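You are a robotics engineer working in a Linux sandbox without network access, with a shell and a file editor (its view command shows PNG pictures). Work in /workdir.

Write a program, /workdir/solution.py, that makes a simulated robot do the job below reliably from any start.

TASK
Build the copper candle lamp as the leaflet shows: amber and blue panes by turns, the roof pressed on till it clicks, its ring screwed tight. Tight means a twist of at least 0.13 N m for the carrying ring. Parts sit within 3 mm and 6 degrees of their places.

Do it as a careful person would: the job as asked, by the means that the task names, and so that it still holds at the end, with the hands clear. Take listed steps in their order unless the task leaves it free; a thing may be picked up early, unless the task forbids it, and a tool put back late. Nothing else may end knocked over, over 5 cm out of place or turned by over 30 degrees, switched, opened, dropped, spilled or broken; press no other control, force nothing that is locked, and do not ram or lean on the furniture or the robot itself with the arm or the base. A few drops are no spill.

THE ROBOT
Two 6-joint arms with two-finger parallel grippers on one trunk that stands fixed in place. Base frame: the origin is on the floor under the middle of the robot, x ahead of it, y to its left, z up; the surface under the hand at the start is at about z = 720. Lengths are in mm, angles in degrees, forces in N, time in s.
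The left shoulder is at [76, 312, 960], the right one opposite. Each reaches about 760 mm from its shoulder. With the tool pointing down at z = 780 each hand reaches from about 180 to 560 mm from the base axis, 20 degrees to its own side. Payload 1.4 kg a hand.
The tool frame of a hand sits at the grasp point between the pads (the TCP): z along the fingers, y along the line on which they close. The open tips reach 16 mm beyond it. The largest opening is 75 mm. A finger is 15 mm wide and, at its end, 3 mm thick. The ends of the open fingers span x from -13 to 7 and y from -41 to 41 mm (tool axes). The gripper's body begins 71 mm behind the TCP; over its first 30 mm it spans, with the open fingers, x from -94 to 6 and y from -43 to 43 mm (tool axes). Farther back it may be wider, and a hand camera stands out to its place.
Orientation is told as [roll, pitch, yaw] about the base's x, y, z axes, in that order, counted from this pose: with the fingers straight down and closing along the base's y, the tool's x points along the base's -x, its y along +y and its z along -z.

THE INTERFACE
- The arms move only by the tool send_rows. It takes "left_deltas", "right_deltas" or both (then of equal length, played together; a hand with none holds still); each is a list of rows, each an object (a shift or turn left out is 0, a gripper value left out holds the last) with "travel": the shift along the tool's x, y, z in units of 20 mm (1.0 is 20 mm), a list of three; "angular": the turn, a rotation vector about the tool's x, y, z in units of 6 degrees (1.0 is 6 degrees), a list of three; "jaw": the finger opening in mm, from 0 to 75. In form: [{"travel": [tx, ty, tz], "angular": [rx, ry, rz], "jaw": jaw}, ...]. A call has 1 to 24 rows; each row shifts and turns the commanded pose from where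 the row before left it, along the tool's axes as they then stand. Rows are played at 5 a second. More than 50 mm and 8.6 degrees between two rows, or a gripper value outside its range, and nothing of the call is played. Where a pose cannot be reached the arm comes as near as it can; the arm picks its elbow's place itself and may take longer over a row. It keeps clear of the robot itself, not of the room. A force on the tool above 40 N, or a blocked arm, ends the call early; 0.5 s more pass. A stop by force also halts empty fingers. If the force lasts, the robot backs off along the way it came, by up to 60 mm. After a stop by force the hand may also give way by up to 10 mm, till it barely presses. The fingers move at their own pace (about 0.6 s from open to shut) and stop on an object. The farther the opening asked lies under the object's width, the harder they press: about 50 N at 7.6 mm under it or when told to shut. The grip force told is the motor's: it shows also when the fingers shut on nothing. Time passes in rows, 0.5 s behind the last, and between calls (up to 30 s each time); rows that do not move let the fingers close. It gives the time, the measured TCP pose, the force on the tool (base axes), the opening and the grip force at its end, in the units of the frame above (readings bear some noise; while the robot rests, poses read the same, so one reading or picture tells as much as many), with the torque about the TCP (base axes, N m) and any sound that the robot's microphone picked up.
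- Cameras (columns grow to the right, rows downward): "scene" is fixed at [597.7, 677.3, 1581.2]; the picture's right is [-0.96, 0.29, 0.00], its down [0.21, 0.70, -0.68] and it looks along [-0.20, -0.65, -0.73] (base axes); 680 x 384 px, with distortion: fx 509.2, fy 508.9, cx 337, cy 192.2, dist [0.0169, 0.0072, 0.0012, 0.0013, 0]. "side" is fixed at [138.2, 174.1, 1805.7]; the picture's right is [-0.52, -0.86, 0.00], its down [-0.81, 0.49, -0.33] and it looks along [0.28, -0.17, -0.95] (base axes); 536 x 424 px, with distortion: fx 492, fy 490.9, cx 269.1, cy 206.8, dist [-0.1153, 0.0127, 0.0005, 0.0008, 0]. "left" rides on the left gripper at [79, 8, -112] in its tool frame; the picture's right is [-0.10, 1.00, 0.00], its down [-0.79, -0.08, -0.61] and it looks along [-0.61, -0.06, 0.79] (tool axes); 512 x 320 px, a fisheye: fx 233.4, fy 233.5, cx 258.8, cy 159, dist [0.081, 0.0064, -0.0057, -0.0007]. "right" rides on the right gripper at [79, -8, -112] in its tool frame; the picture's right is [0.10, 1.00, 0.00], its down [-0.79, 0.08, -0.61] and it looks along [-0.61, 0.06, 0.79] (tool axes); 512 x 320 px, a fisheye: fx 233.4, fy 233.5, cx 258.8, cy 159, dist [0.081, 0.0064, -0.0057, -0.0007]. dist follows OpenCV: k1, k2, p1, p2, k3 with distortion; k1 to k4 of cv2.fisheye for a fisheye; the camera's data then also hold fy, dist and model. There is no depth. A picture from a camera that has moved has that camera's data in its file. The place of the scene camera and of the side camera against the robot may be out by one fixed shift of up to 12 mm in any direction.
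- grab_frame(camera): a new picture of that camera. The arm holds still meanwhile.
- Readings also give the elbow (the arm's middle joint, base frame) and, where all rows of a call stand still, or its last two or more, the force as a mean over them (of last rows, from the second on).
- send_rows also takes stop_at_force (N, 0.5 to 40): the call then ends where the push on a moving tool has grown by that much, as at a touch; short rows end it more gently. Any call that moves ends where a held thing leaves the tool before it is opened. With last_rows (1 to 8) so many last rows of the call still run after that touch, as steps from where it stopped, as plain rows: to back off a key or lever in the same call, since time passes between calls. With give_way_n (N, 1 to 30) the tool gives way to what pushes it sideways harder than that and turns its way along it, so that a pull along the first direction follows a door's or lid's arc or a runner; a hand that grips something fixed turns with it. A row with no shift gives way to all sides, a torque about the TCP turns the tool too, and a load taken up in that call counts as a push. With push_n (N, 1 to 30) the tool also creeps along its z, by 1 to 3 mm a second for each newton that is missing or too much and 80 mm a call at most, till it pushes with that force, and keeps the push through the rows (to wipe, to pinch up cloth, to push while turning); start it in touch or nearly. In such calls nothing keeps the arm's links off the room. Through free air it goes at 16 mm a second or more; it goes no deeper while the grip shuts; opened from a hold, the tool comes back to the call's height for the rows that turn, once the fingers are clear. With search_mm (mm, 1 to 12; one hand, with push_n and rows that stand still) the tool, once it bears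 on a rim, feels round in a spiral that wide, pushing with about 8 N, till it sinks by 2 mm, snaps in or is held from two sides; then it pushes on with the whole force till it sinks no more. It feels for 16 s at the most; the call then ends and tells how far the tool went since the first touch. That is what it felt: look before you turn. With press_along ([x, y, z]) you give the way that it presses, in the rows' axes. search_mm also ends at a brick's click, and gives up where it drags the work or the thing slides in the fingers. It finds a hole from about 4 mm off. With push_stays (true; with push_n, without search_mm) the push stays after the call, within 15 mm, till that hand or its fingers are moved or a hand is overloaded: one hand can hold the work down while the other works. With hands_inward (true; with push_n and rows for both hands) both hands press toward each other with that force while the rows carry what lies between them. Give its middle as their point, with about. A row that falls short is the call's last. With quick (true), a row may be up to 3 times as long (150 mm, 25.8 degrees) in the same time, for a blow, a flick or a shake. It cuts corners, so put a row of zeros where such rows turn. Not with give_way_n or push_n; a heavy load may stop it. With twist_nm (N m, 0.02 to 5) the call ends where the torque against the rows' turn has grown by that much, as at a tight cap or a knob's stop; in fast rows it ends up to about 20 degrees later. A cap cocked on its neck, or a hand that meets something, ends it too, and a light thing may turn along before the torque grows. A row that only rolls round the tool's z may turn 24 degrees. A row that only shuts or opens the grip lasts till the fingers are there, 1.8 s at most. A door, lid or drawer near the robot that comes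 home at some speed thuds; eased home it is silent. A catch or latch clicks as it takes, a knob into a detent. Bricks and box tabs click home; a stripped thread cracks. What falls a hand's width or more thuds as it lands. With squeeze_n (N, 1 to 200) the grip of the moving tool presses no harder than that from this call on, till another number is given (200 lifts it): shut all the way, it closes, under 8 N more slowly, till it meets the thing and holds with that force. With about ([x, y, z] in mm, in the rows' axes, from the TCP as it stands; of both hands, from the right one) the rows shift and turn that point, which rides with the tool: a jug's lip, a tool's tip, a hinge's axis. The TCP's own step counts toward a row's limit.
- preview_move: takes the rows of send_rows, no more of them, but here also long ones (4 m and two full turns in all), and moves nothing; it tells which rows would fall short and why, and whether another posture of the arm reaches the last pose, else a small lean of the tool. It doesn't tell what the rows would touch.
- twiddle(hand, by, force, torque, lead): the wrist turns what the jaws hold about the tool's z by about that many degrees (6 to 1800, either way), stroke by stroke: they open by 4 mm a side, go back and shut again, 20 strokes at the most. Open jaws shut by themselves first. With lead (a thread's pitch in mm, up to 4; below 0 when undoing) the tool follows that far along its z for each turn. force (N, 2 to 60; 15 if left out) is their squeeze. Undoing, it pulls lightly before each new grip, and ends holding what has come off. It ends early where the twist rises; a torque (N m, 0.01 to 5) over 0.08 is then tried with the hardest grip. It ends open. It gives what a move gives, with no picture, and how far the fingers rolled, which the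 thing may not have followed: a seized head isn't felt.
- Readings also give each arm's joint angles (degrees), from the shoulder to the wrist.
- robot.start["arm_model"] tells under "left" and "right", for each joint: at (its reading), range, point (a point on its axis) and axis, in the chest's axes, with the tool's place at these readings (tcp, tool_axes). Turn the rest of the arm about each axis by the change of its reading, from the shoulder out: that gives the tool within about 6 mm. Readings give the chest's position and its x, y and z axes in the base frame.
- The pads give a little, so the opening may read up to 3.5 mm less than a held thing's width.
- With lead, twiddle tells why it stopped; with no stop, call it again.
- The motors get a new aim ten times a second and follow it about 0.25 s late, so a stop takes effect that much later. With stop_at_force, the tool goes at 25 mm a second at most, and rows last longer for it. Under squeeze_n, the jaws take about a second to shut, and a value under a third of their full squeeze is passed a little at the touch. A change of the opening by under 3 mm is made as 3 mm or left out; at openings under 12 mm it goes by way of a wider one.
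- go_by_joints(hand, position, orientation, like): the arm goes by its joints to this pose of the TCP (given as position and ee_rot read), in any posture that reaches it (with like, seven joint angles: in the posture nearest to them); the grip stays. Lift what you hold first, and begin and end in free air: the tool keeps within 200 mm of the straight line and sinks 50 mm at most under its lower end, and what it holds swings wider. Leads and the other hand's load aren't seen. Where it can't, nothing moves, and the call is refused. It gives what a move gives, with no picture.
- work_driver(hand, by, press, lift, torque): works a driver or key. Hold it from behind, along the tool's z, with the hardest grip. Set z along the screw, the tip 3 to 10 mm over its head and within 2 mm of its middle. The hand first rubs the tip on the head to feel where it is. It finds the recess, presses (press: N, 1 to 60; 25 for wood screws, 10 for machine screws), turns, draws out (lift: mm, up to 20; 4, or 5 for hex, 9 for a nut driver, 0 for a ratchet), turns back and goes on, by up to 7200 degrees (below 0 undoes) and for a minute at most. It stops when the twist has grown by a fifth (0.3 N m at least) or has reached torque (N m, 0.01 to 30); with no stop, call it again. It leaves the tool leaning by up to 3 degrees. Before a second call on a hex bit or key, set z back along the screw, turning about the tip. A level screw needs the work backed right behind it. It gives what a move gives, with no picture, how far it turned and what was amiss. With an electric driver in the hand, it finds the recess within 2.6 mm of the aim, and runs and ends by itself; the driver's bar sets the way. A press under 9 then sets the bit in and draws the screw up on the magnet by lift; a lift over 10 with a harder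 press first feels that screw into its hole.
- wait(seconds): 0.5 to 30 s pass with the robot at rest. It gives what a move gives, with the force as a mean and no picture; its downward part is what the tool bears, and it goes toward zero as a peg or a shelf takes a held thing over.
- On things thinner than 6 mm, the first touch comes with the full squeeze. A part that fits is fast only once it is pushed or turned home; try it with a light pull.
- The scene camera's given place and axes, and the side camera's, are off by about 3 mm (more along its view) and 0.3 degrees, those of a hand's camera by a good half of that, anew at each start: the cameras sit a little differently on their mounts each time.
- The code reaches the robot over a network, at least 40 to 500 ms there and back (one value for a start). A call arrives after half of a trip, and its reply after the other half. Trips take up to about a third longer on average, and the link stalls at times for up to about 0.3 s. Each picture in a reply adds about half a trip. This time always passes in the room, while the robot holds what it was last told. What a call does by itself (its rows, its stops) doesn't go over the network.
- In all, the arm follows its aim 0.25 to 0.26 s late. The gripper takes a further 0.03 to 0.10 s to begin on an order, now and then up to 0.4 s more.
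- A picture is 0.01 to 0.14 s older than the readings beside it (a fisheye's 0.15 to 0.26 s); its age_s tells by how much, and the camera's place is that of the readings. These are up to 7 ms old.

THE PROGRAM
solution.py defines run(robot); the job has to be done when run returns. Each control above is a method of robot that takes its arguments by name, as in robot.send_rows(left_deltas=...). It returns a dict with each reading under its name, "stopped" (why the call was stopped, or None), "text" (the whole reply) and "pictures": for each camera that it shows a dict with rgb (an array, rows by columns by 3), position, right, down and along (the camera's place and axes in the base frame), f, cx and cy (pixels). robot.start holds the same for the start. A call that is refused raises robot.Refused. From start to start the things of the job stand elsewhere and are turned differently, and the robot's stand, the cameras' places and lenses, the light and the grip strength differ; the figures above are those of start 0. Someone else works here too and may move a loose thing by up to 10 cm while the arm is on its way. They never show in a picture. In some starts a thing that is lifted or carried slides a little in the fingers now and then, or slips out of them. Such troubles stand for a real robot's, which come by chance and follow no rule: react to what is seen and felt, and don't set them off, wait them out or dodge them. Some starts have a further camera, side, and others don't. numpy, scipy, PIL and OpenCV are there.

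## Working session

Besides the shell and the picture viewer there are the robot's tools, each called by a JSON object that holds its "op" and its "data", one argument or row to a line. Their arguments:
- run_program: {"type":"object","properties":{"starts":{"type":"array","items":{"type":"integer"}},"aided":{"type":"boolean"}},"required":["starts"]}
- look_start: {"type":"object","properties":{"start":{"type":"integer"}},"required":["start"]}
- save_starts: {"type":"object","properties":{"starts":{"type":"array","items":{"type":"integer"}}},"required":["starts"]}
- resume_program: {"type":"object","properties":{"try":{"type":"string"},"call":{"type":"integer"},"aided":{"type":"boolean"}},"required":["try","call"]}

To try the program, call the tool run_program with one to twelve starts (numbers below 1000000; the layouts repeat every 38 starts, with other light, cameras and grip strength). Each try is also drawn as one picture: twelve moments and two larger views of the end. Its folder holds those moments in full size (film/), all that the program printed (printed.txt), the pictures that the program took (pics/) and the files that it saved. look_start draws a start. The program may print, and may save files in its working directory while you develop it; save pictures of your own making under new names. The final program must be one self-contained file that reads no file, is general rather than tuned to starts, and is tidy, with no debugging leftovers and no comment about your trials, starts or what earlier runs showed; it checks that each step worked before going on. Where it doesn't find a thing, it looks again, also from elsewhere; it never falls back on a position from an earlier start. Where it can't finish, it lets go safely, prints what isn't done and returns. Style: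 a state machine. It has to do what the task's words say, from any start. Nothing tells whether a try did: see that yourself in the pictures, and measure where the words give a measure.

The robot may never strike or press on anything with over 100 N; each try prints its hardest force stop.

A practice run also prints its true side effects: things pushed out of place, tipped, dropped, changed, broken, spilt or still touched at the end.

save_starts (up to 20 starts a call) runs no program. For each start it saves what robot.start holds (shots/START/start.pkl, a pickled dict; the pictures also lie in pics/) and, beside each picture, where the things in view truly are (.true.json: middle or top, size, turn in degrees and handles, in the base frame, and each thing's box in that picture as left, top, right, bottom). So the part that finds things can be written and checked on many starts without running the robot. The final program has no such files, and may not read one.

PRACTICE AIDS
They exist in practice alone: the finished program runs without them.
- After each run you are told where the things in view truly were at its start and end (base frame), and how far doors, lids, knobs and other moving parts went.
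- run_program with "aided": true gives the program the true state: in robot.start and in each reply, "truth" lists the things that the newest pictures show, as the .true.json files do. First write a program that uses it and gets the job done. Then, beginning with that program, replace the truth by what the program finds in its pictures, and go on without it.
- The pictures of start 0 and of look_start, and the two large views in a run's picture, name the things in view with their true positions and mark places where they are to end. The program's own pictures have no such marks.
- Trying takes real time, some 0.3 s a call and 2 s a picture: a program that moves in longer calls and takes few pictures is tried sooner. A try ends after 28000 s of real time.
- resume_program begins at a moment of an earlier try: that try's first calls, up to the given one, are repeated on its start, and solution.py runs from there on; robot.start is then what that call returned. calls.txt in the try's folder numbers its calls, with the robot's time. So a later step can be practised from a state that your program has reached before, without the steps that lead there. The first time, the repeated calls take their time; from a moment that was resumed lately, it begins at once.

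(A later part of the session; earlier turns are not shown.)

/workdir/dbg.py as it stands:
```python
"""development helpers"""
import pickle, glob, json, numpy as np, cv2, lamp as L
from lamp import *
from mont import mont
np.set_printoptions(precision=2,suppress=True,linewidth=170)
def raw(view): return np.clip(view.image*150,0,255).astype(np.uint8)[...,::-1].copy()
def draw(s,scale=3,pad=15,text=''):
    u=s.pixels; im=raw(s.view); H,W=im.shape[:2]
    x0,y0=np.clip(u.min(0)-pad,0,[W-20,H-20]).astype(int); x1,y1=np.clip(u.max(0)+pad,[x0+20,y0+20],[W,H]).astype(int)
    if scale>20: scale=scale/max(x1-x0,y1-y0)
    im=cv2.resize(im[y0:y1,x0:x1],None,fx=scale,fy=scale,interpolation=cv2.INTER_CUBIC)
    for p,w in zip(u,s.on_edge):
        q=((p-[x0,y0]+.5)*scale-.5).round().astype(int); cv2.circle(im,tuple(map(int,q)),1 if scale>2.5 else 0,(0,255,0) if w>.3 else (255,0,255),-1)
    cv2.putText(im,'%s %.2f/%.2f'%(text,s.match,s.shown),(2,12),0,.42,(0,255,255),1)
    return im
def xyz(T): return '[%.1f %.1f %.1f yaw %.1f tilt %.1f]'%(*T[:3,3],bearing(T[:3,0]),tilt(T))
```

```bash
cd /workdir && wc -l src/*.py && cat build.sh && cat solution.py && cat proxy.py
```

```text
  244 src/a_geometry.py
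  189 src/b_shapes.py
  200 src/c_vision.py
  333 src/d_motion.py
  207 src/e_scout.py
  249 src/f_plan.py
  296 src/g_work.py
  129 src/h_job.py
 1847 total
#!/bin/bash
cd /workdir; cat src/[a-z]_*.py > lamp.py
import sys; sys.path.insert(0,'/workdir')
from proxy import *
def go(p):
  j,_=restore('/workdir/runs/027_start0/snap_s1.pkl'); arm=j.arms['left']; F=j.things['frame']
  def tell(*a):
    arm.look(); t=p.truth['carrying ring'][0]; f=p.truth['copper frame'][0]
    log('ST',*a,arm.reading('force'),arm.reading('ft_torque'),arm.reading('opening'),'true',t['centre'],t['yaw'],t['tilt'],'frame',f['centre'],f['yaw'],f['tilt'],(t['yaw']-f['yaw'])%360)
  arm,hd,grip,angle=j.plan_stroke()
  j.take_ring(arm,hd,grip); tell()
  for f in (1,1,8,12,16,20,24): gone,stop=j.twist(arm,12,1.5,f,3); tell(f,'%.1f'%gone)
  arm.jaws(hd.gape); arm.glide(shift(z=30)@arm.aim)
def run(robot): guarded(robot,go)
from dbg import *
import traceback, builtins, os, functools, time
LOG=None; P=None; TILES=[]
def log(*a):
    global LOG
    if LOG is None: LOG=open('log.txt','w')
    builtins.print('[%d]'%(P.n if P else 0),*a,file=LOG,flush=True)
L.print=log
class Proxy:
    """counts calls, keeps replies"""
    def __init__(s,robot,first=0):
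        global P; P=s
        s.r=robot; s.start=robot.start; s.Refused=robot.Refused; s.n=first; s.log=[('start',{},robot.start)]; s.truth={}
        s.note(robot.start)
    def note(s,o):
        new={}
        for t in o.get('truth') or []: new.setdefault(t['name'],[]).append(t)
        s.truth.update(new)
    def __getattr__(s,name):
        if name.startswith('__'): raise AttributeError(name)
        f=getattr(s.r,name)
        def call(**k):
            o=f(**k); s.n+=1; s.log.append((name,k,o)); s.note(o)
            if o.get('stopped'): log('  STOP',o['stopped'][:170])
            snd=[l for l in o['text'].split('\n') if 'sound' in l.lower() or 'microphone' in l.lower() or 'heard' in l.lower()]
            if snd: log('  SOUND',snd)
            return o
        return call
    def save(s): pickle.dump(s.log,open('log.pkl','wb')); pickle.dump(TILES,open('tiles.pkl','wb'))
class Pk(pickle.Pickler):
    def persistent_id(s,o):
        if isinstance(o,Shape):
            for k,v in {**SHAPES,'roofed':ROOFED_FRAME}.items():
                if v is o: return k
        if isinstance(o,Proxy): return 'robot'
class Up(pickle.Unpickler):
    def persistent_load(s,k): return P if k=='robot' else {**SHAPES,'roofed':ROOFED_FRAME}[k]
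def snapshot(job,tag,extra=None):
    rep=job.reply; job.reply={k:v for k,v in rep.items() if k!='pictures'}
    Pk(open('snap_%s.pkl'%tag,'wb')).dump((job,P.n,extra)); job.reply=rep; log('SNAP',tag)
def restore(path):
    job,n,extra=Up(open(path,'rb')).load()
    if P: P.n=n; open('first.txt','w').write(str(n))
    return job,extra
NAMES={'frame':'copper frame','roof':'copper roof','holder':'candle holder','candle':'short candle','ring':'carrying ring'}
def true(name):
    t=P.truth.get(NAMES.get(name,name))
    return '%s y%s t%s'%(t[0]['centre'],t[0]['yaw'],t[0]['tilt']) if t else ''
def after(cls,name,f):
    if not hasattr(cls,name): return
    g=getattr(cls,name)
    @functools.wraps(g)
    def w(*a,**k):
        r=g(*a,**k); f(r,*a,**k); return r
    setattr(cls,name,w)
LAST=[None]
after(Sighting,'__init__',lambda r,s,*a,**k: LAST.__setitem__(0,s))
def keep(s,text):
    if s is not None and hasattr(s,'pixels'): TILES.append((P.n,text,cv2.imencode('.png',draw(s,330,text='%d %s'%(P.n,text)))[1]))
def sighted(name):
    g=getattr(Scout,name)
    def w(sc,view,what,*a,**k):
        nm=what if isinstance(what,str) else 'held '+what.held_name
        s=None
        try: s=g(sc,view,what,*a,**k); return s
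        finally:
            s=s or LAST[0]; keep(s,nm)
            log('  see',nm,'%.2f/%.2f'%(s.match,s.shown),xyz(s.pose) if isinstance(what,str) else ('grip',apply(inverse(what.pose)@s.pose,s.shape.centre).round(1),'tilt %.1f'%tilt(s.pose)),true(what) if isinstance(what,str) else '')
    setattr(Scout,name,w)
sighted('sight'); sighted('sight_held')
after(Scout,'candidates',lambda r,s,v,name,*a: log('cand',name,len(v),[(round(float(x),2),round(float(b.match),2),*map(int,b.pose[:2,3]),int(tilt(b.pose))) for x,b in r[:3]]))
after(Arm,'jaws',lambda r,a,o,*b,**k: log('  jaws',a.side,round(o),'->',r,'N',a.reading('grasp_force')))
def truerel(name):
    f=P.truth.get('copper frame'); t=P.truth.get(NAMES.get(name,name.rsplit(' ',1)[0]))
    if not f or not t: return ''
    f=f[0]; t=min(t,key=lambda t:np.linalg.norm(np.subtract(t['centre'],f['centre'])[:2])-t['centre'][2]*('pane' in name))
    return '%s z%s t%s ft%s'%(np.subtract(t['centre'],f['centre'])[:2],t['foot_top_z'][0]-720,t['tilt'],f['tilt'])
def rel(job,arm):
    T=inverse(job.things['frame'].pose)@arm.held.pose; return T
after(Job,'watch',lambda r,j,arm,*a,**k: log('  rel',xyz(rel(j,arm)),'F',arm.reading('force'),'lag',(arm.pose-arm.aim)[:3,3].round(1),'true',truerel(arm.held_name)))
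def guarded(robot,f):
    p=Proxy(robot)
    try: f(p)
    except Exception: log(traceback.format_exc(limit=-4)); builtins.print(traceback.format_exc(limit=-1))
    p.save()
```

```bash
cd /workdir && cat src/a_geometry.py src/b_shapes.py
```

```text
"""Builds the copper candle lamp: frame, holder, candle, panes, roof, carrying ring.

The parts are found and measured by fitting their outlines to the hand cameras' pictures.
Every look at the frame also refines the arms' calibration.  Lengths are in mm, angles in
degrees; poses are 4 x 4 matrices in the base frame unless their name says otherwise.
"""
import collections
import copy
import itertools

import cv2
import numpy as np
from scipy.spatial.distance import cdist
from scipy.spatial.transform import Rotation

TABLE = 720.0
UP = np.array([0.0, 0.0, 1.0])


class Trouble(Exception):
    """A step did not go as it should."""


class Lost(Trouble):
    """A thing is not where it was thought to be."""

    def __init__(self, name):
        super().__init__(f"the {name} is not where it was")
        self.name = name


class Awkward(Trouble):
    """A part has to be set down and taken anew."""


# ---------------------------------------------------------------- geometry

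def pose(rotation=None, at=(0, 0, 0)):
    matrix = np.eye(4)
    if rotation is not None:
        matrix[:3, :3] = rotation
    matrix[:3, 3] = at
    return matrix


def shift(x=0.0, y=0.0, z=0.0):
    return pose(at=(x, y, z))


def turn(x=0.0, y=0.0, z=0.0):
    return pose(cv2.Rodrigues(np.radians([float(x), float(y), float(z)]))[0])


def inverse(matrix):
    return pose(matrix[:3, :3].T, -matrix[:3, :3].T @ matrix[:3, 3])


def apply(matrix, points):
    return np.asarray(points, float) @ matrix[:3, :3].T + matrix[:3, 3]


def turn_vector(matrix):
    return Rotation.from_matrix(matrix[:3, :3]).as_rotvec(degrees=True)


def turn_about(point, vector):
    return shift(*point) @ turn(*vector) @ shift(*-np.asarray(point, float))


def gap(a, b):
    """Distance and angle between two poses."""
    cosine = (np.sum(a[:3, :3] * b[:3, :3]) - 1) / 2
    return np.linalg.norm(a[:3, 3] - b[:3, 3]), np.degrees(np.arccos(np.clip(cosine, -1, 1)))


def between(a, b, share):
    rotation = a @ turn(*turn_vector(inverse(a) @ b) * share)
    return pose(rotation[:3, :3], a[:3, 3] + share * (b[:3, 3] - a[:3, 3]))


def bearing(vector):
    return np.degrees(np.arctan2(vector[1], vector[0]))


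def tilt(matrix):
    return np.degrees(np.arccos(np.clip(matrix[2, 2], -1, 1)))


def wrap(angle, period=360.0):
    return (angle + period / 2) % period - period / 2


def unit(vector):
    return vector / (np.linalg.norm(vector, axis=-1, keepdims=True) + 1e-9)


def ramp(value, zero, one):
    return np.clip((value - zero) / (one - zero), 0, 1)


def tool_pose(at, yaw, lean):
    """Fingers down, then leant so that they point toward the bearing yaw."""
    return shift(*at) @ turn(z=yaw) @ turn(y=180 - lean)


# ---------------------------------------------------------------- arm kinematics

SHOULDER = {"left": np.array([60.0, 300.0, 960.0]), "right": np.array([60.0, -300.0, 960.0])}
SHOULDER_OFFSET, UPPER_ARM, FOREARM, FOREARM_BEND, WRIST_LINK = 20.0, 264.0, 252.25, 13.76, 74.0
WRIST_IN_TOOL = np.array([-44.0, 0.0, -166.3])
HEADING_PLAY = 0.13
JOINT_LOW = np.array([-148.0, -88.0, 24.0, -88.0, -88.0, -118.0])
JOINT_HIGH = np.array([148.0, 118.0, 175.0, 88.0, 88.0, 118.0])


def arm_chain(side, joints):
    """Shoulder, elbow and both wrist points, and the tool's pose."""
    heading, upper, elbow, pitch, sideways, roll = np.radians(joints)
    out = np.array([np.cos(heading), np.sin(heading), 0.0])
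    across = np.array([-out[1], out[0], 0.0])
    slope = upper + elbow + pitch
    angles = np.array([np.pi / 2, upper, upper + elbow - np.radians(FOREARM_BEND), slope])
    ways = np.outer(np.sin(angles), out) + np.outer(np.cos(angles), UP)
    lengths = np.array([[SHOULDER_OFFSET], [UPPER_ARM], [FOREARM], [WRIST_LINK]])
    points = SHOULDER[side] + np.cumsum(lengths * ways, axis=0)
    z = np.cos(sideways) * ways[3] + np.sin(sideways) * across
    x0 = np.cos(slope) * out - np.sin(slope) * UP
    y0 = np.cos(sideways) * across - np.sin(sideways) * ways[3]
    axes = np.array([np.cos(roll) * x0 + np.sin(roll) * y0, np.cos(roll) * y0 - np.sin(roll) * x0, z]).T
    return points, pose(axes, points[3] - axes @ WRIST_IN_TOOL)


def forward(side, joints):
    return arm_chain(side, joints)[1]


def solve_joints(side, tool):
    """Joint angles for a tool pose; a pose out of reach gives a straight elbow."""
    wrist = apply(tool, WRIST_IN_TOOL) - SHOULDER[side]
    heading = np.arctan2(wrist[1], wrist[0])
    out = np.array([np.cos(heading), np.sin(heading), 0.0])
    across = np.array([-out[1], out[0], 0.0])
    x, z = tool[:3, 0], tool[:3, 2]
    slope = np.arctan2(z @ out, z[2]) % (2 * np.pi)
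    sideways = np.arcsin(np.clip(z @ across, -1, 1))
    far = wrist @ out - SHOULDER_OFFSET - WRIST_LINK * np.sin(slope)
    high = wrist[2] - WRIST_LINK * np.cos(slope)
    span = np.hypot(far, high)
    cosine = (UPPER_ARM ** 2 + span ** 2 - FOREARM ** 2) / (2 * UPPER_ARM * span)
    upper = np.arctan2(far, high) - np.arccos(np.clip(cosine, -1, 1))
    fore = np.arctan2(far - UPPER_ARM * np.sin(upper), high - UPPER_ARM * np.cos(upper))
    elbow = fore - upper + np.radians(FOREARM_BEND)
    x0 = np.cos(slope) * out - np.sin(slope) * UP
    y0 = np.cos(sideways) * across - np.sin(sideways) * (np.sin(slope) * out + np.cos(slope) * UP)
    return np.degrees([heading, upper, elbow, slope - upper - elbow, sideways, np.arctan2(x @ y0, x @ x0)])


def joint_margin(joints):
    return min((joints - JOINT_LOW).min(), (JOINT_HIGH - joints).min())


def sag(joints):
    """How far the wrist joints yield under the hand's own weight."""
    slope, sideways = np.radians([joints[1:4].sum(), joints[4]])
    return np.array([0, 0, 0, 1.1 * np.sin(slope), -1.0 * np.sin(sideways), 0])


def read_pose(reply, side):
    axes = Rotation.from_euler("xyz", reply[side + "_ee_rot"], degrees=True).as_matrix()
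    return pose(axes @ np.diag([-1.0, 1.0, -1.0]), reply[side + "_position"])


def picture_pose(picture):
    u, _, vt = np.linalg.svd(np.array([picture["right"], picture["down"], picture["along"]]).T)
    return pose(u @ vt, picture["position"])


class Calibration:
    """Kalman filter over each arm's joint offsets and camera mount, and the frame's place."""

    ARM_SPREAD = [0.5, 0.7, 0.7, 2.8, 0.7, 2.6, 0.2, 0.2, 0.2, 1.2, 1.2, 1.5]
    ARM_NOISE = [0.2, 0.2, 0.2, 0.9, 0.9, 0.9]
    FIRST = {"left": 0, "right": 12}
    PLACE = slice(24, 27)

    def __init__(self, start):
        self.state, self.known = np.zeros(27), set()
        self.covariance = np.diag(np.square(self.ARM_SPREAD * 2 + [100.0] * 3))
        self.given_mount = {side: inverse(read_pose(start, side)) @ picture_pose(start["pictures"][side])
                            for side in SHOULDER}

    def errors(self, side, state=None):
        return (self.state if state is None else state)[self.FIRST[side]:][:12]

    def tool(self, side, joints, state=None):
        return forward(side, joints + self.errors(side, state)[:6] + sag(joints))

    def joints_for(self, side, tool):
        joints = solve_joints(side, tool) - self.errors(side)[:6]
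        return joints - sag(joints)

    def mount(self, side, state=None):
        errors = self.errors(side, state)
        return shift(*errors[9:]) @ self.given_mount[side] @ turn(*errors[6:9])

    def frame(self, state=None):
        x, y, yaw = (self.state if state is None else state)[self.PLACE]
        return shift(x, y, TABLE) @ turn(z=yaw)

    def loosen_frame(self, spread, new_pose=None):
        self.covariance[self.PLACE, self.PLACE] += np.eye(3) * spread ** 2
        if new_pose is not None:
            self.state[self.PLACE] = new_pose[0, 3], new_pose[1, 3], bearing(new_pose[:3, 0])

    def learn(self, view, sighting):
        """Takes in a free fit of the frame; tells whether it agreed with what is known."""
        seen = inverse(view.camera) @ sighting.pose
        seen = seen @ turn(z=60 * round((self.state[26] - bearing(sighting.pose[:3, 0])) / 60))
        middle = FRAME.centre

        def misfit(state):
            placed = self.tool(view.side, view.joints, state) @ self.mount(view.side, state) @ seen
            frame = self.frame(state)
            return np.r_[turn_vector(placed @ inverse(frame)), apply(placed, middle) - apply(frame, middle)]

        lever = np.eye(6)
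        lever[3:, :3] = np.cross(np.eye(3), apply(sighting.pose, middle) - view.tool[:3, 3]).T * np.pi / 180
        noise = sighting.covariance + lever @ np.diag(np.square(self.ARM_NOISE)) @ lever.T
        state = self.state
        for _ in range(2):
            residual = misfit(state)
            slope = np.array([misfit(state + step) - residual for step in np.eye(27) * 1e-3]).T * 1e3
            surprise = residual + slope @ (self.state - state)
            weight = np.linalg.inv(slope @ self.covariance @ slope.T + noise)
            gain = self.covariance @ slope.T @ weight
            state = self.state - gain @ surprise
        if surprise @ weight @ surprise > 40:
            return False
        self.state = state
        self.known.add(view.side)
        self.covariance -= gain @ slope @ self.covariance
        return True


# ---------------------------------------------------------------- colours

def hue_saturation_value(image):
    return cv2.split(cv2.cvtColor(np.ascontiguousarray(image, np.float32), cv2.COLOR_RGB2HSV))


def copper(image):
    hue, saturation, value = hue_saturation_value(image)
    hue = wrap(hue)
    return ramp(hue, -8, 2) * ramp(hue, 29, 23) * ramp(saturation, 0.2, 0.4) * ramp(value, 0.05, 0.12)


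def brass(image):
    hue, saturation, value = hue_saturation_value(image)
    return ramp(hue, 26, 34) * ramp(hue, 62, 54) * ramp(saturation, 0.3, 0.55) * ramp(value, 0.05, 0.12)


def wax(image):
    red, green, blue_ = np.moveaxis(image, -1, 0) + 0.02
    yellow = np.log((red + 2 * green) / (3 * blue_))
    likeness = ramp(yellow, 0.015, 0.1) + ramp(green, 1.06, 1.25) * ramp(yellow, -0.02, 0.03)
    return np.minimum(likeness, 1) * ramp(yellow, 0.36, 0.26) * ramp(green, 0.5, 0.65) * ramp(red / green, 1.3, 1.2)


def wax_or_white(image):
    _, saturation, value = hue_saturation_value(image)
    return 0.6 * wax(image) + 0.4 * ramp(saturation, 0.4, 0.25) * ramp(value, 0.4, 1.3)


def amber(image):
    return ramp(image[..., 1] - image[..., 2], -0.6, 0.6) * 2 - 1


def blue(image):
    return -amber(image)


def gripper_black(image):
    _, saturation, value = hue_saturation_value(image)
    return ramp(value, 0.62, 0.45) * np.maximum(ramp(saturation, 0.4, 0.3), ramp(value, 0.12, 0.05))


# ---------------------------------------------------------------- shapes of the parts

def disc(radius, z, corners=24):
    angles = np.arange(corners) * 2 * np.pi / corners
    return np.c_[radius * np.cos(angles), radius * np.sin(angles), np.full(corners, z)]


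def lathed(*profile):
    return np.vstack([disc(radius, z) for radius, z in profile])


def hexagonal(*profile):
    return np.vstack([disc(apothem / np.cos(np.pi / 6), z, 6) for apothem, z in profile])


def lattice(xs, ys, zs):
    return np.array(list(itertools.product(xs, ys, zs)), float)


def cylinder(radius, low, high, x=0.0, y=0.0):
    return [x, y, (low + high) / 2, 0, 0, (high - low) / 2, radius]


def block(xs, ys, zs):
    return [*np.mean([xs, ys, zs], axis=1), *np.ptp([xs, ys, zs], axis=1) / 2, 0]


def solid_distances(local, solids):
    """Signed distances of points (solid, point, xyz) to boxes with rounded upright edges."""
    beyond = np.abs(local - solids[:, None, :3]) - solids[:, None, 3:6]
    x, y, z = beyond[..., 0], beyond[..., 1], beyond[..., 2]
    flat = np.hypot(np.maximum(x, 0), np.maximum(y, 0)) + np.minimum(np.maximum(x, y), 0) - solids[:, None, 6]
    return np.hypot(np.maximum(flat, 0), np.maximum(z, 0)) + np.minimum(np.maximum(flat, z), 0)


class Shape:
    """A part as convex pieces (for its outline) and as solids (for keeping clear of it).

    rests are the ways in which it can lie on the table, each with its period in yaw.
    core are points inside it; halo are points in the free air beside it.
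    """

    def __init__(self, colour, pieces, solids, rests=(), core=(UP,), halo=(UP,)):
        self.colour, self.pieces, self.solids, self.rests = colour, pieces, np.array(solids, float), rests
        self.edge_colour = wax_or_white if colour is wax else colour
        self.core, self.halo = np.vstack(core), np.vstack(halo)
        corners = np.vstack(pieces)
        self.centre = (corners.min(0) + corners.max(0)) / 2
        self.height = corners[:, 2].max()
        self.hull = corners[np.unique(np.round(corners / 6), axis=0, return_index=True)[1]]


POST_RADIUS, POST_TOP, SLOT_APOTHEM, FLOOR_HEIGHT = 60.4, 119.7, 53.6, 20.0
HOLDER_HEIGHT, CANDLE_HEIGHT, KNOB_TOP, STUD_TOP = 46.0, 56.0, 82.6, 91.0
EYE_CENTRE, EYE_RADIUS, EYE_WIRE, COLLAR_HEIGHT = 30.2, 16.1, 2.9, 11.6
PANE_WIDTH, PANE_HEIGHT, RACK_FLOOR, RACK_TOP = 53.0, 98.0, 8.0, 24.0
HOLDER_SEAT, CANDLE_SEAT, PANE_SEAT, ROOF_SEAT, RING_SEAT, THREAD_START = 13.0, 41.0, 20.0, 111.0, 195.0, 198.0
STANDING = np.eye(4)


def frame_shape():
    section = [(66.5, 0), (61.2, 9.2), (54.2, 5.2), (54.2, -5.2), (61.2, -9.2)]
    post = np.array([(x, y, z) for x, y in section for z in (5, POST_TOP)])
    pieces = [hexagonal((68, 0), (68, 3.8), (58.5, 16)), hexagonal((55.7, 1), (55.7, 32))]
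    pieces += [apply(turn(z=60 * k), post) for k in range(6)]
    solids = [cylinder(76, 0, 12), cylinder(65, 0, 32)]
    solids += [cylinder(9, 0, POST_TOP, x, y) for x, y, _ in disc(POST_RADIUS, 0, 6)]
    core = [disc(POST_RADIUS, z, 6) for z in (48, 72, 96, 112)] + [disc(60, 8, 12), disc(25, 16, 6)]
    halo = [disc(92, 0, 18)] + [apply(turn(z=30), disc(64, z, 6)) for z in (96, 112)]
    return Shape(copper, pieces, solids, [(STANDING, 60)], core, halo)


def roof_shape():
    pieces = [hexagonal((60.6, 0), (60.6, 10)), hexagonal((69, 9.5), (69, 10.7), (46.7, 22.7)),
              hexagonal((46.7, 10), (46.7, 34.5), (34, 51.1), (7.8, 65.1)), lathed((13.8, 50), (13.8, KNOB_TOP))]
    solids = [cylinder(78, 0, 14), cylinder(62, 0, 24), cylinder(51, 0, 42), cylinder(35, 0, 56),
              cylinder(14, 0, KNOB_TOP), cylinder(3, 0, STUD_TOP)]
    core = [disc(70, 10, 6), disc(58, 16, 12), disc(40, 32, 6), disc(20, 48, 6), disc(4, 72, 3)]
    halo = [apply(turn(z=30), disc(79, 10, 6)), disc(90, 10, 18)]
    return Shape(copper, pieces, solids, [(STANDING, 60)], core, halo)


def holder_shape():
    pieces = [lathed((19, 0), (19, 7), (6.5, 13)), lathed((6.5, 7), (6.5, 25)), lathed((15, 23.5), (15, HOLDER_HEIGHT))]
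    lying = shift(z=19) @ turn(y=96)
    core = [disc(13, 4, 6), disc(10, 28, 4), disc(11, 40, 6)]
    return Shape(brass, pieces, [cylinder(19, 0, 12), cylinder(15, 0, HOLDER_HEIGHT)], [(STANDING, 1), (lying, 360)],
                 core, [disc(30, 0, 10), disc(26, 44, 10), disc(1, 60, 2)])


def candle_shape():
    lying = shift(z=11) @ turn(y=90)
    core = [disc(5, z, 4) for z in (8, 20, 32, 48)]
    halo = [disc(20, z, 8) for z in (0, 28, 56)] + [disc(1, 76, 2)]
    return Shape(wax, [lathed((11, 0), (11, CANDLE_HEIGHT))], [cylinder(11, 0, 61)], [(STANDING, 1), (lying, 180)],
                 core, halo)


def ring_shape():
    def circle(radius, corners):
        return apply(shift(z=EYE_CENTRE) @ turn(x=90), disc(radius, 0, corners))

    wire = apply(shift(x=EYE_RADIUS) @ turn(x=90), disc(EYE_WIRE, 0, 10))
    link = np.vstack([wire, apply(turn(z=20), wire)])
    pieces = [lathed((10.7, 0), (10.7, COLLAR_HEIGHT))]
    pieces += [apply(shift(z=EYE_CENTRE) @ turn(x=90) @ turn(z=20 * k), link) for k in range(18)]
    solids = [cylinder(11, 0, COLLAR_HEIGHT), block((-19, 19), (-3, 3), (COLLAR_HEIGHT, 50))]
    lying = shift(z=13) @ turn(x=102.5)
    core = [circle(EYE_RADIUS, 12), disc(6, 3, 4), disc(6, 9, 4)]
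    halo = [circle(5, 6), circle(27, 12)[:7], lattice((-19, 19), (0,), (0, 6)), lattice((-6, 6), (0,), (-10,))]
    return Shape(brass, pieces, solids, [(lying, 360), (STANDING, 180)], core, halo)


def pane_shape(colour):
    half = PANE_WIDTH / 2
    sheet = lattice((-1.5, 1.5), (-half, half), (0, PANE_HEIGHT))
    lying = shift(z=1.5) @ turn(y=90)
    core = [lattice((0,), (-21, 0, 21), (24, 48, 72, 90))]
    halo = [lattice((0,), (-33, 33), (24, 48, 72, 90)), lattice((0,), (-21, 0, 21), (106,))]
    shape = Shape(colour, [sheet], [block((-1.5, 1.5), (-half, half), (0, PANE_HEIGHT))],
                  [(shift(z=RACK_FLOOR), 180), (lying, 180)], core, halo)
    shape.hull = lattice((0,), np.linspace(-half, half, 5), np.linspace(0, PANE_HEIGHT, 6))
    return shape


FRAME, ROOF, HOLDER, CANDLE, RING = frame_shape(), roof_shape(), holder_shape(), candle_shape(), ring_shape()
ROOFED_FRAME = Shape(copper, FRAME.pieces + [piece + ROOF_SEAT * UP for piece in ROOF.pieces],
                     np.vstack([FRAME.solids, ROOF.solids + np.eye(7)[2] * ROOF_SEAT]), FRAME.rests,
                     [FRAME.core, ROOF.core + ROOF_SEAT * UP], [disc(92, 0, 18), ROOF.halo + ROOF_SEAT * UP])
PANE = {"amber": pane_shape(amber), "blue": pane_shape(blue)}
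RACK = Shape(None, [lattice((-70, 70), (-85, 85), (0, RACK_TOP))], [block((-70, 70), (-85, 85), (0, RACK_TOP))])
RACK_SLOTS = {f"{colour} pane {row + 2}": shift(50 * row, 43 * side * (1 if row else -1), RACK_FLOOR)
              for colour, side in (("amber", -1), ("blue", 1)) for row in (-1, 0, 1)}


def filled_rack_shape(slots):
    """The rack is recognised by the blue panes in it."""
    pane = PANE["blue"]
    sheet = lattice((-1.5, 1.5), (-PANE_WIDTH / 2, PANE_WIDTH / 2), (RACK_TOP - RACK_FLOOR, PANE_HEIGHT))
    return Shape(blue, [apply(slot, sheet) for slot in slots], [], [(STANDING, 360)],
                 [apply(slot, pane.core) for slot in slots], [apply(slot, pane.halo) for slot in slots])


SHAPES = {"frame": FRAME, "roof": ROOF, "holder": HOLDER, "candle": CANDLE, "ring": RING, "rack": RACK,
          **{name: PANE[name.split()[0]] for name in RACK_SLOTS}}
```

```bash
cd /workdir && cat src/c_vision.py
```

```text
# ---------------------------------------------------------------- seeing

EDGE_BIAS = 0.3
ON_TABLE = (0.4, 0.4, 15, 15, 15, 1.6)
FREE = (8, 8, 8, 30, 30, 30)


def sample(image, pixels, border=cv2.BORDER_REPLICATE):
    pixels = pixels.astype(np.float32)
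    return cv2.remap(image, pixels[..., 0], pixels[..., 1], cv2.INTER_LINEAR, borderMode=border)


def local_grey(rgb):
    """The colour that the grey table has in each part of a picture."""
    small = cv2.resize(rgb, None, fx=0.25, fy=0.25, interpolation=cv2.INTER_AREA).astype(np.float32) + 1
    top = small.max(2)
    pale = (top > 80) & (top < 245) & (np.ptp(small, axis=2) < 0.35 * top)
    usual = np.median(small[pale], axis=0) if pale.sum() > 200 else np.full(3, 150, np.float32)
    grey = usual
    for tolerance, blur in ((0.2, 14), (0.12, 8), (0.07, 6), (0.05, 5)):
        ratio = np.log(small / grey)
        weight = pale * np.exp(-(np.ptp(ratio, axis=2) / tolerance) ** 2 - (ratio.mean(2) / 0.25) ** 2)
        sums = cv2.GaussianBlur(np.dstack([small * weight[..., None], weight]), (0, 0), blur)
        grey = (sums[..., :3] + 0.02 * grey) / (sums[..., 3:] + 0.02)
    brightness = grey.mean(2, keepdims=True) / usual.mean()
    return cv2.resize(grey * np.clip(brightness, 0.85, 1.25) / brightness, rgb.shape[1::-1])


class View:
    """A hand camera's picture, scaled so that the grey table is 1 in each colour."""

    def __init__(self, side, picture, calibration, play=0.0):
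        self.side, self.calibration = side, calibration
        self.focal = np.array([picture["f"], picture["fy"]])
        self.middle = np.array([picture["cx"], picture["cy"]])
        self.distortion = picture["dist"]
        self.joints = solve_joints(side, picture_pose(picture) @ inverse(calibration.given_mount[side]))
        self.joints[0] -= play
        self.image = picture["rgb"].astype(np.float32) / local_grey(picture["rgb"])
        self.unhidden = 1 - cv2.dilate(cv2.medianBlur(gripper_black(self.image), 5), np.ones((3, 3)))

    @property
    def tool(self):
        return self.calibration.tool(self.side, self.joints)

    @property
    def camera(self):
        return self.tool @ self.calibration.mount(self.side)

    def pixels(self, local):
        """Where points given in the camera's own frame show in the picture."""
        radius = np.hypot(local[..., 0], local[..., 1]) + 1e-9
        angle = np.minimum(np.arctan2(radius, local[..., 2]), 1.4)
        bent = angle * (1 + angle ** 2 * np.polyval(self.distortion[::-1], angle ** 2))
        return local[..., :2] * (bent / radius)[..., None] * self.focal + self.middle

    def without(self, things):
        """The same view, with the places where these things show counted as hidden."""
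        mask, to_camera = np.zeros(self.unhidden.shape, np.uint8), inverse(self.camera)
        for thing in things:
            for piece in thing.shape.pieces:
                hull = cv2.convexHull(self.pixels(apply(to_camera @ thing.pose, piece)).astype(np.float32))
                cv2.fillConvexPoly(mask, np.round(hull).astype(np.int32), 1)
        view = copy.copy(self)
        view.unhidden = self.unhidden * (1 - cv2.dilate(mask, np.ones((5, 5))))
        return view

    def shown(self, pixels):
        """How far pixels lie in the picture and clear of the gripper."""
        return sample(self.unhidden, pixels.reshape(-1, 1, 2), cv2.BORDER_CONSTANT)[:, 0]


def silhouette(pieces, step=2.5, focal=466.0):
    """Points on the outline of convex pieces (camera frame), and the outline's direction there."""
    axis = unit(np.vstack(pieces).mean(0))
    right = unit(np.cross([0, 1, 0], axis))
    facing = np.array([right, np.cross(axis, right), axis]).T

    def flatten(points):
        local = points @ facing
        return np.clip(focal * local[:, :2] / np.maximum(local[:, 2:], 5), -1200, 1200)

    flats = [flatten(piece) for piece in pieces]
    corner = np.vstack(flats).min(0) - 8
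    mask = np.zeros((np.vstack(flats).max(0) + 9 - corner).astype(int)[::-1], np.uint8)
    starts, ends = [], []
    for piece, flat in zip(pieces, flats):
        order = cv2.convexHull(flat.astype(np.float32), returnPoints=False)[:, 0]
        cv2.fillConvexPoly(mask, np.round((flat[order] - corner) * 16).astype(np.int32), 1, shift=4)
        starts.append(piece[order])
        ends.append(piece[np.roll(order, -1)])
    starts, ends = np.vstack(starts), np.vstack(ends)
    sides = flatten(ends) - flatten(starts)
    run = np.r_[0, np.cumsum(np.linalg.norm(sides, axis=1))]
    marks = np.arange(step, run[-1], 2 * step)
    side = np.searchsorted(run, marks) - 1
    share = ((marks - run[side]) / np.diff(run)[side])[:, None]
    points = starts[side] + share * (ends - starts)[side]
    outward = unit(sides[side])[:, ::-1] * [1, -1]
    outer = np.ones(len(points), bool)
    for away in (2, 5):
        column, row = np.round(flatten(points) + away * outward - corner).astype(int).T
        outer &= mask[row, column] == 0
    return points[outer], unit(ends - starts)[side][outer]


def nearest_edges(view, colour, pixels, normals, reach):
    """Offsets along the normals to where the colour ends, and how distinct those edges are."""
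    offsets = np.arange(-reach - 2.5, reach + 2.6, 0.5)
    line = pixels[:, None] + offsets[:, None] * normals[:, None]
    along = (normals[:, ::-1] * [1, -1])[:, None]
    profile = (2 * sample(view.image, line) + sample(view.image, line + along) + sample(view.image, line - along)) / 4
    share = colour(profile)
    slope = np.linalg.norm(profile[:, 6:-4] - profile[:, 4:-6], axis=2)
    offsets = offsets[5:-5]
    score = slope * np.clip(share[:, 1:-9] - share[:, 10:], 0, 1) * (1 - gripper_black(profile[:, 10:]))
    score *= np.exp(-0.5 * (offsets / (0.9 * reach)) ** 2)
    rows, peak = np.arange(len(pixels))[:, None], score.argmax(1)
    for _ in range(3):
        peak = np.clip(peak, 1, len(offsets) - 2)
        before, at, after = slope[rows, peak[:, None] + [-1, 0, 1]].T
        summit = offsets[peak] + 0.5 * np.clip(0.5 * (before - after) / np.minimum(before - 2 * at + after, -1e-6), -1, 1)
        peak = peak + np.argmax([before, at, after], axis=0) - 1
    return summit + EDGE_BIAS, ramp(score.max(1), 0.01, 0.04)


class Sighting:
    """A shape's pose, fitted to its outline in one view, starting from a guess.

    spread tells how sure the guess is: turns about and shifts along the given axes.
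    support counts the outline's points that lie on an edge, match is their share of the visible ones,
    and shown is the share of the outline that is visible.
    """

    def __init__(self, view, shape, guess, spread, reaches=(6, 4, 3, 2, 2), axes=STANDING):
        self.view, self.shape, self.pose = view, shape, guess
        self.match = self.shown = self.support = 0.0
        both = np.kron(np.eye(2), axes[:3, :3])
        prior = both @ np.diag(np.array(spread, float) ** -2) @ both.T
        self.covariance = np.linalg.inv(prior)
        camera, centre, change = view.camera, apply(guess, shape.centre), np.zeros(6)
        for reach in reaches:
            local = inverse(camera) @ self.pose
            points, ways = silhouette([apply(local, piece) for piece in shape.pieces])
            if len(points) < 8:
                return
            pixels = view.pixels(points)
            flow = np.stack([view.pixels(points + step) - pixels for step in np.eye(3) * 0.01], axis=2) * 100
            normals = unit(np.einsum("nij,nj->ni", flow, ways))[:, ::-1] * [1, -1]
            offsets, distinct = nearest_edges(view, shape.edge_colour, pixels, normals, reach)
            shown = view.shown(pixels + 3 * normals) * view.shown(pixels - normals)
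            push = np.einsum("ni,nij->nj", normals, flow) @ camera[:3, :3].T
            slope = np.c_[np.cross(apply(camera, points) - centre - change[3:], push) * np.pi / 180, push]
            step = np.zeros(6)
            for scale in np.maximum(0.5, reach / np.array([2, 4, 6, 8])):
                weight = distinct * shown / (1 + ((offsets - slope @ step) / scale) ** 2) ** 2 / max(scale, 0.7) ** 2
                information = slope.T @ (slope * weight[:, None]) + prior
                step = np.linalg.solve(information, slope.T @ (weight * offsets) - prior @ change)
            change += step
            self.pose = shift(*change[3:]) @ turn_about(centre, change[:3]) @ guess
        self.covariance = np.linalg.inv(information)
        self.pixels, self.on_edge = pixels, distinct * shown * (np.abs(offsets - slope @ step) < 1)
        self.shown, self.support = shown.mean(), self.on_edge.sum()
        self.match = self.support / (shown.sum() + 5)


def propose(views, shape, rests, low, high, step, count, allowed=None):
    """The resting poses between two corners of the table that best fill a shape with its colour."""
    pad, layer_height = int(130 / step), 6.0
    xs, ys = (np.arange(a - pad * step, b + pad * step, step) for a, b in zip(low, high))
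    floor = np.stack(np.meshgrid(xs, ys, [TABLE], indexing="ij"), axis=-1)[:, :, 0]
    maps = [(view, inverse(view.camera), np.dstack([np.maximum(shape.colour(view.image), 0) * view.unhidden, view.unhidden]))
            for view in views]
    layers = {}

    def filled(points):
        total = 0
        for i, j, k in np.round(points / [step, step, layer_height]).astype(int):
            if k not in layers:
                sums = sum(sample(image, view.pixels(apply(to_camera, floor + UP * k * layer_height)), cv2.BORDER_CONSTANT)
                           for view, to_camera, image in maps)
                layers[k] = (sums[..., 0] + 0.05) / (sums[..., 1] + 0.2)
            total = total + layers[k][pad + i:len(xs) - pad + i, pad + j:len(ys) - pad + j]
        return total / len(points)

    poses = [shift(*-apply(turn(z=yaw) @ rest, shape.centre)[:2]) @ turn(z=yaw) @ rest
             for rest, period in rests for yaw in range(0, period, 10)]
    scores = np.array([filled(apply(each, shape.core)) - filled(apply(each, shape.halo)) for each in poses])
    spots = floor[pad:-pad, pad:-pad]
    best, which = scores.max(0), scores.argmax(0)
    if allowed:
        best[~allowed(spots.reshape(-1, 3)).reshape(best.shape)] = 0
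    found = []
    while len(found) < count and best.max() > 0.08:
        cell = np.unravel_index(best.argmax(), best.shape)
        found.append((best[cell], shift(*spots[cell]) @ poses[which[cell]]))
        best[np.linalg.norm(spots - spots[cell], axis=2) < 20] = 0
    return found
```

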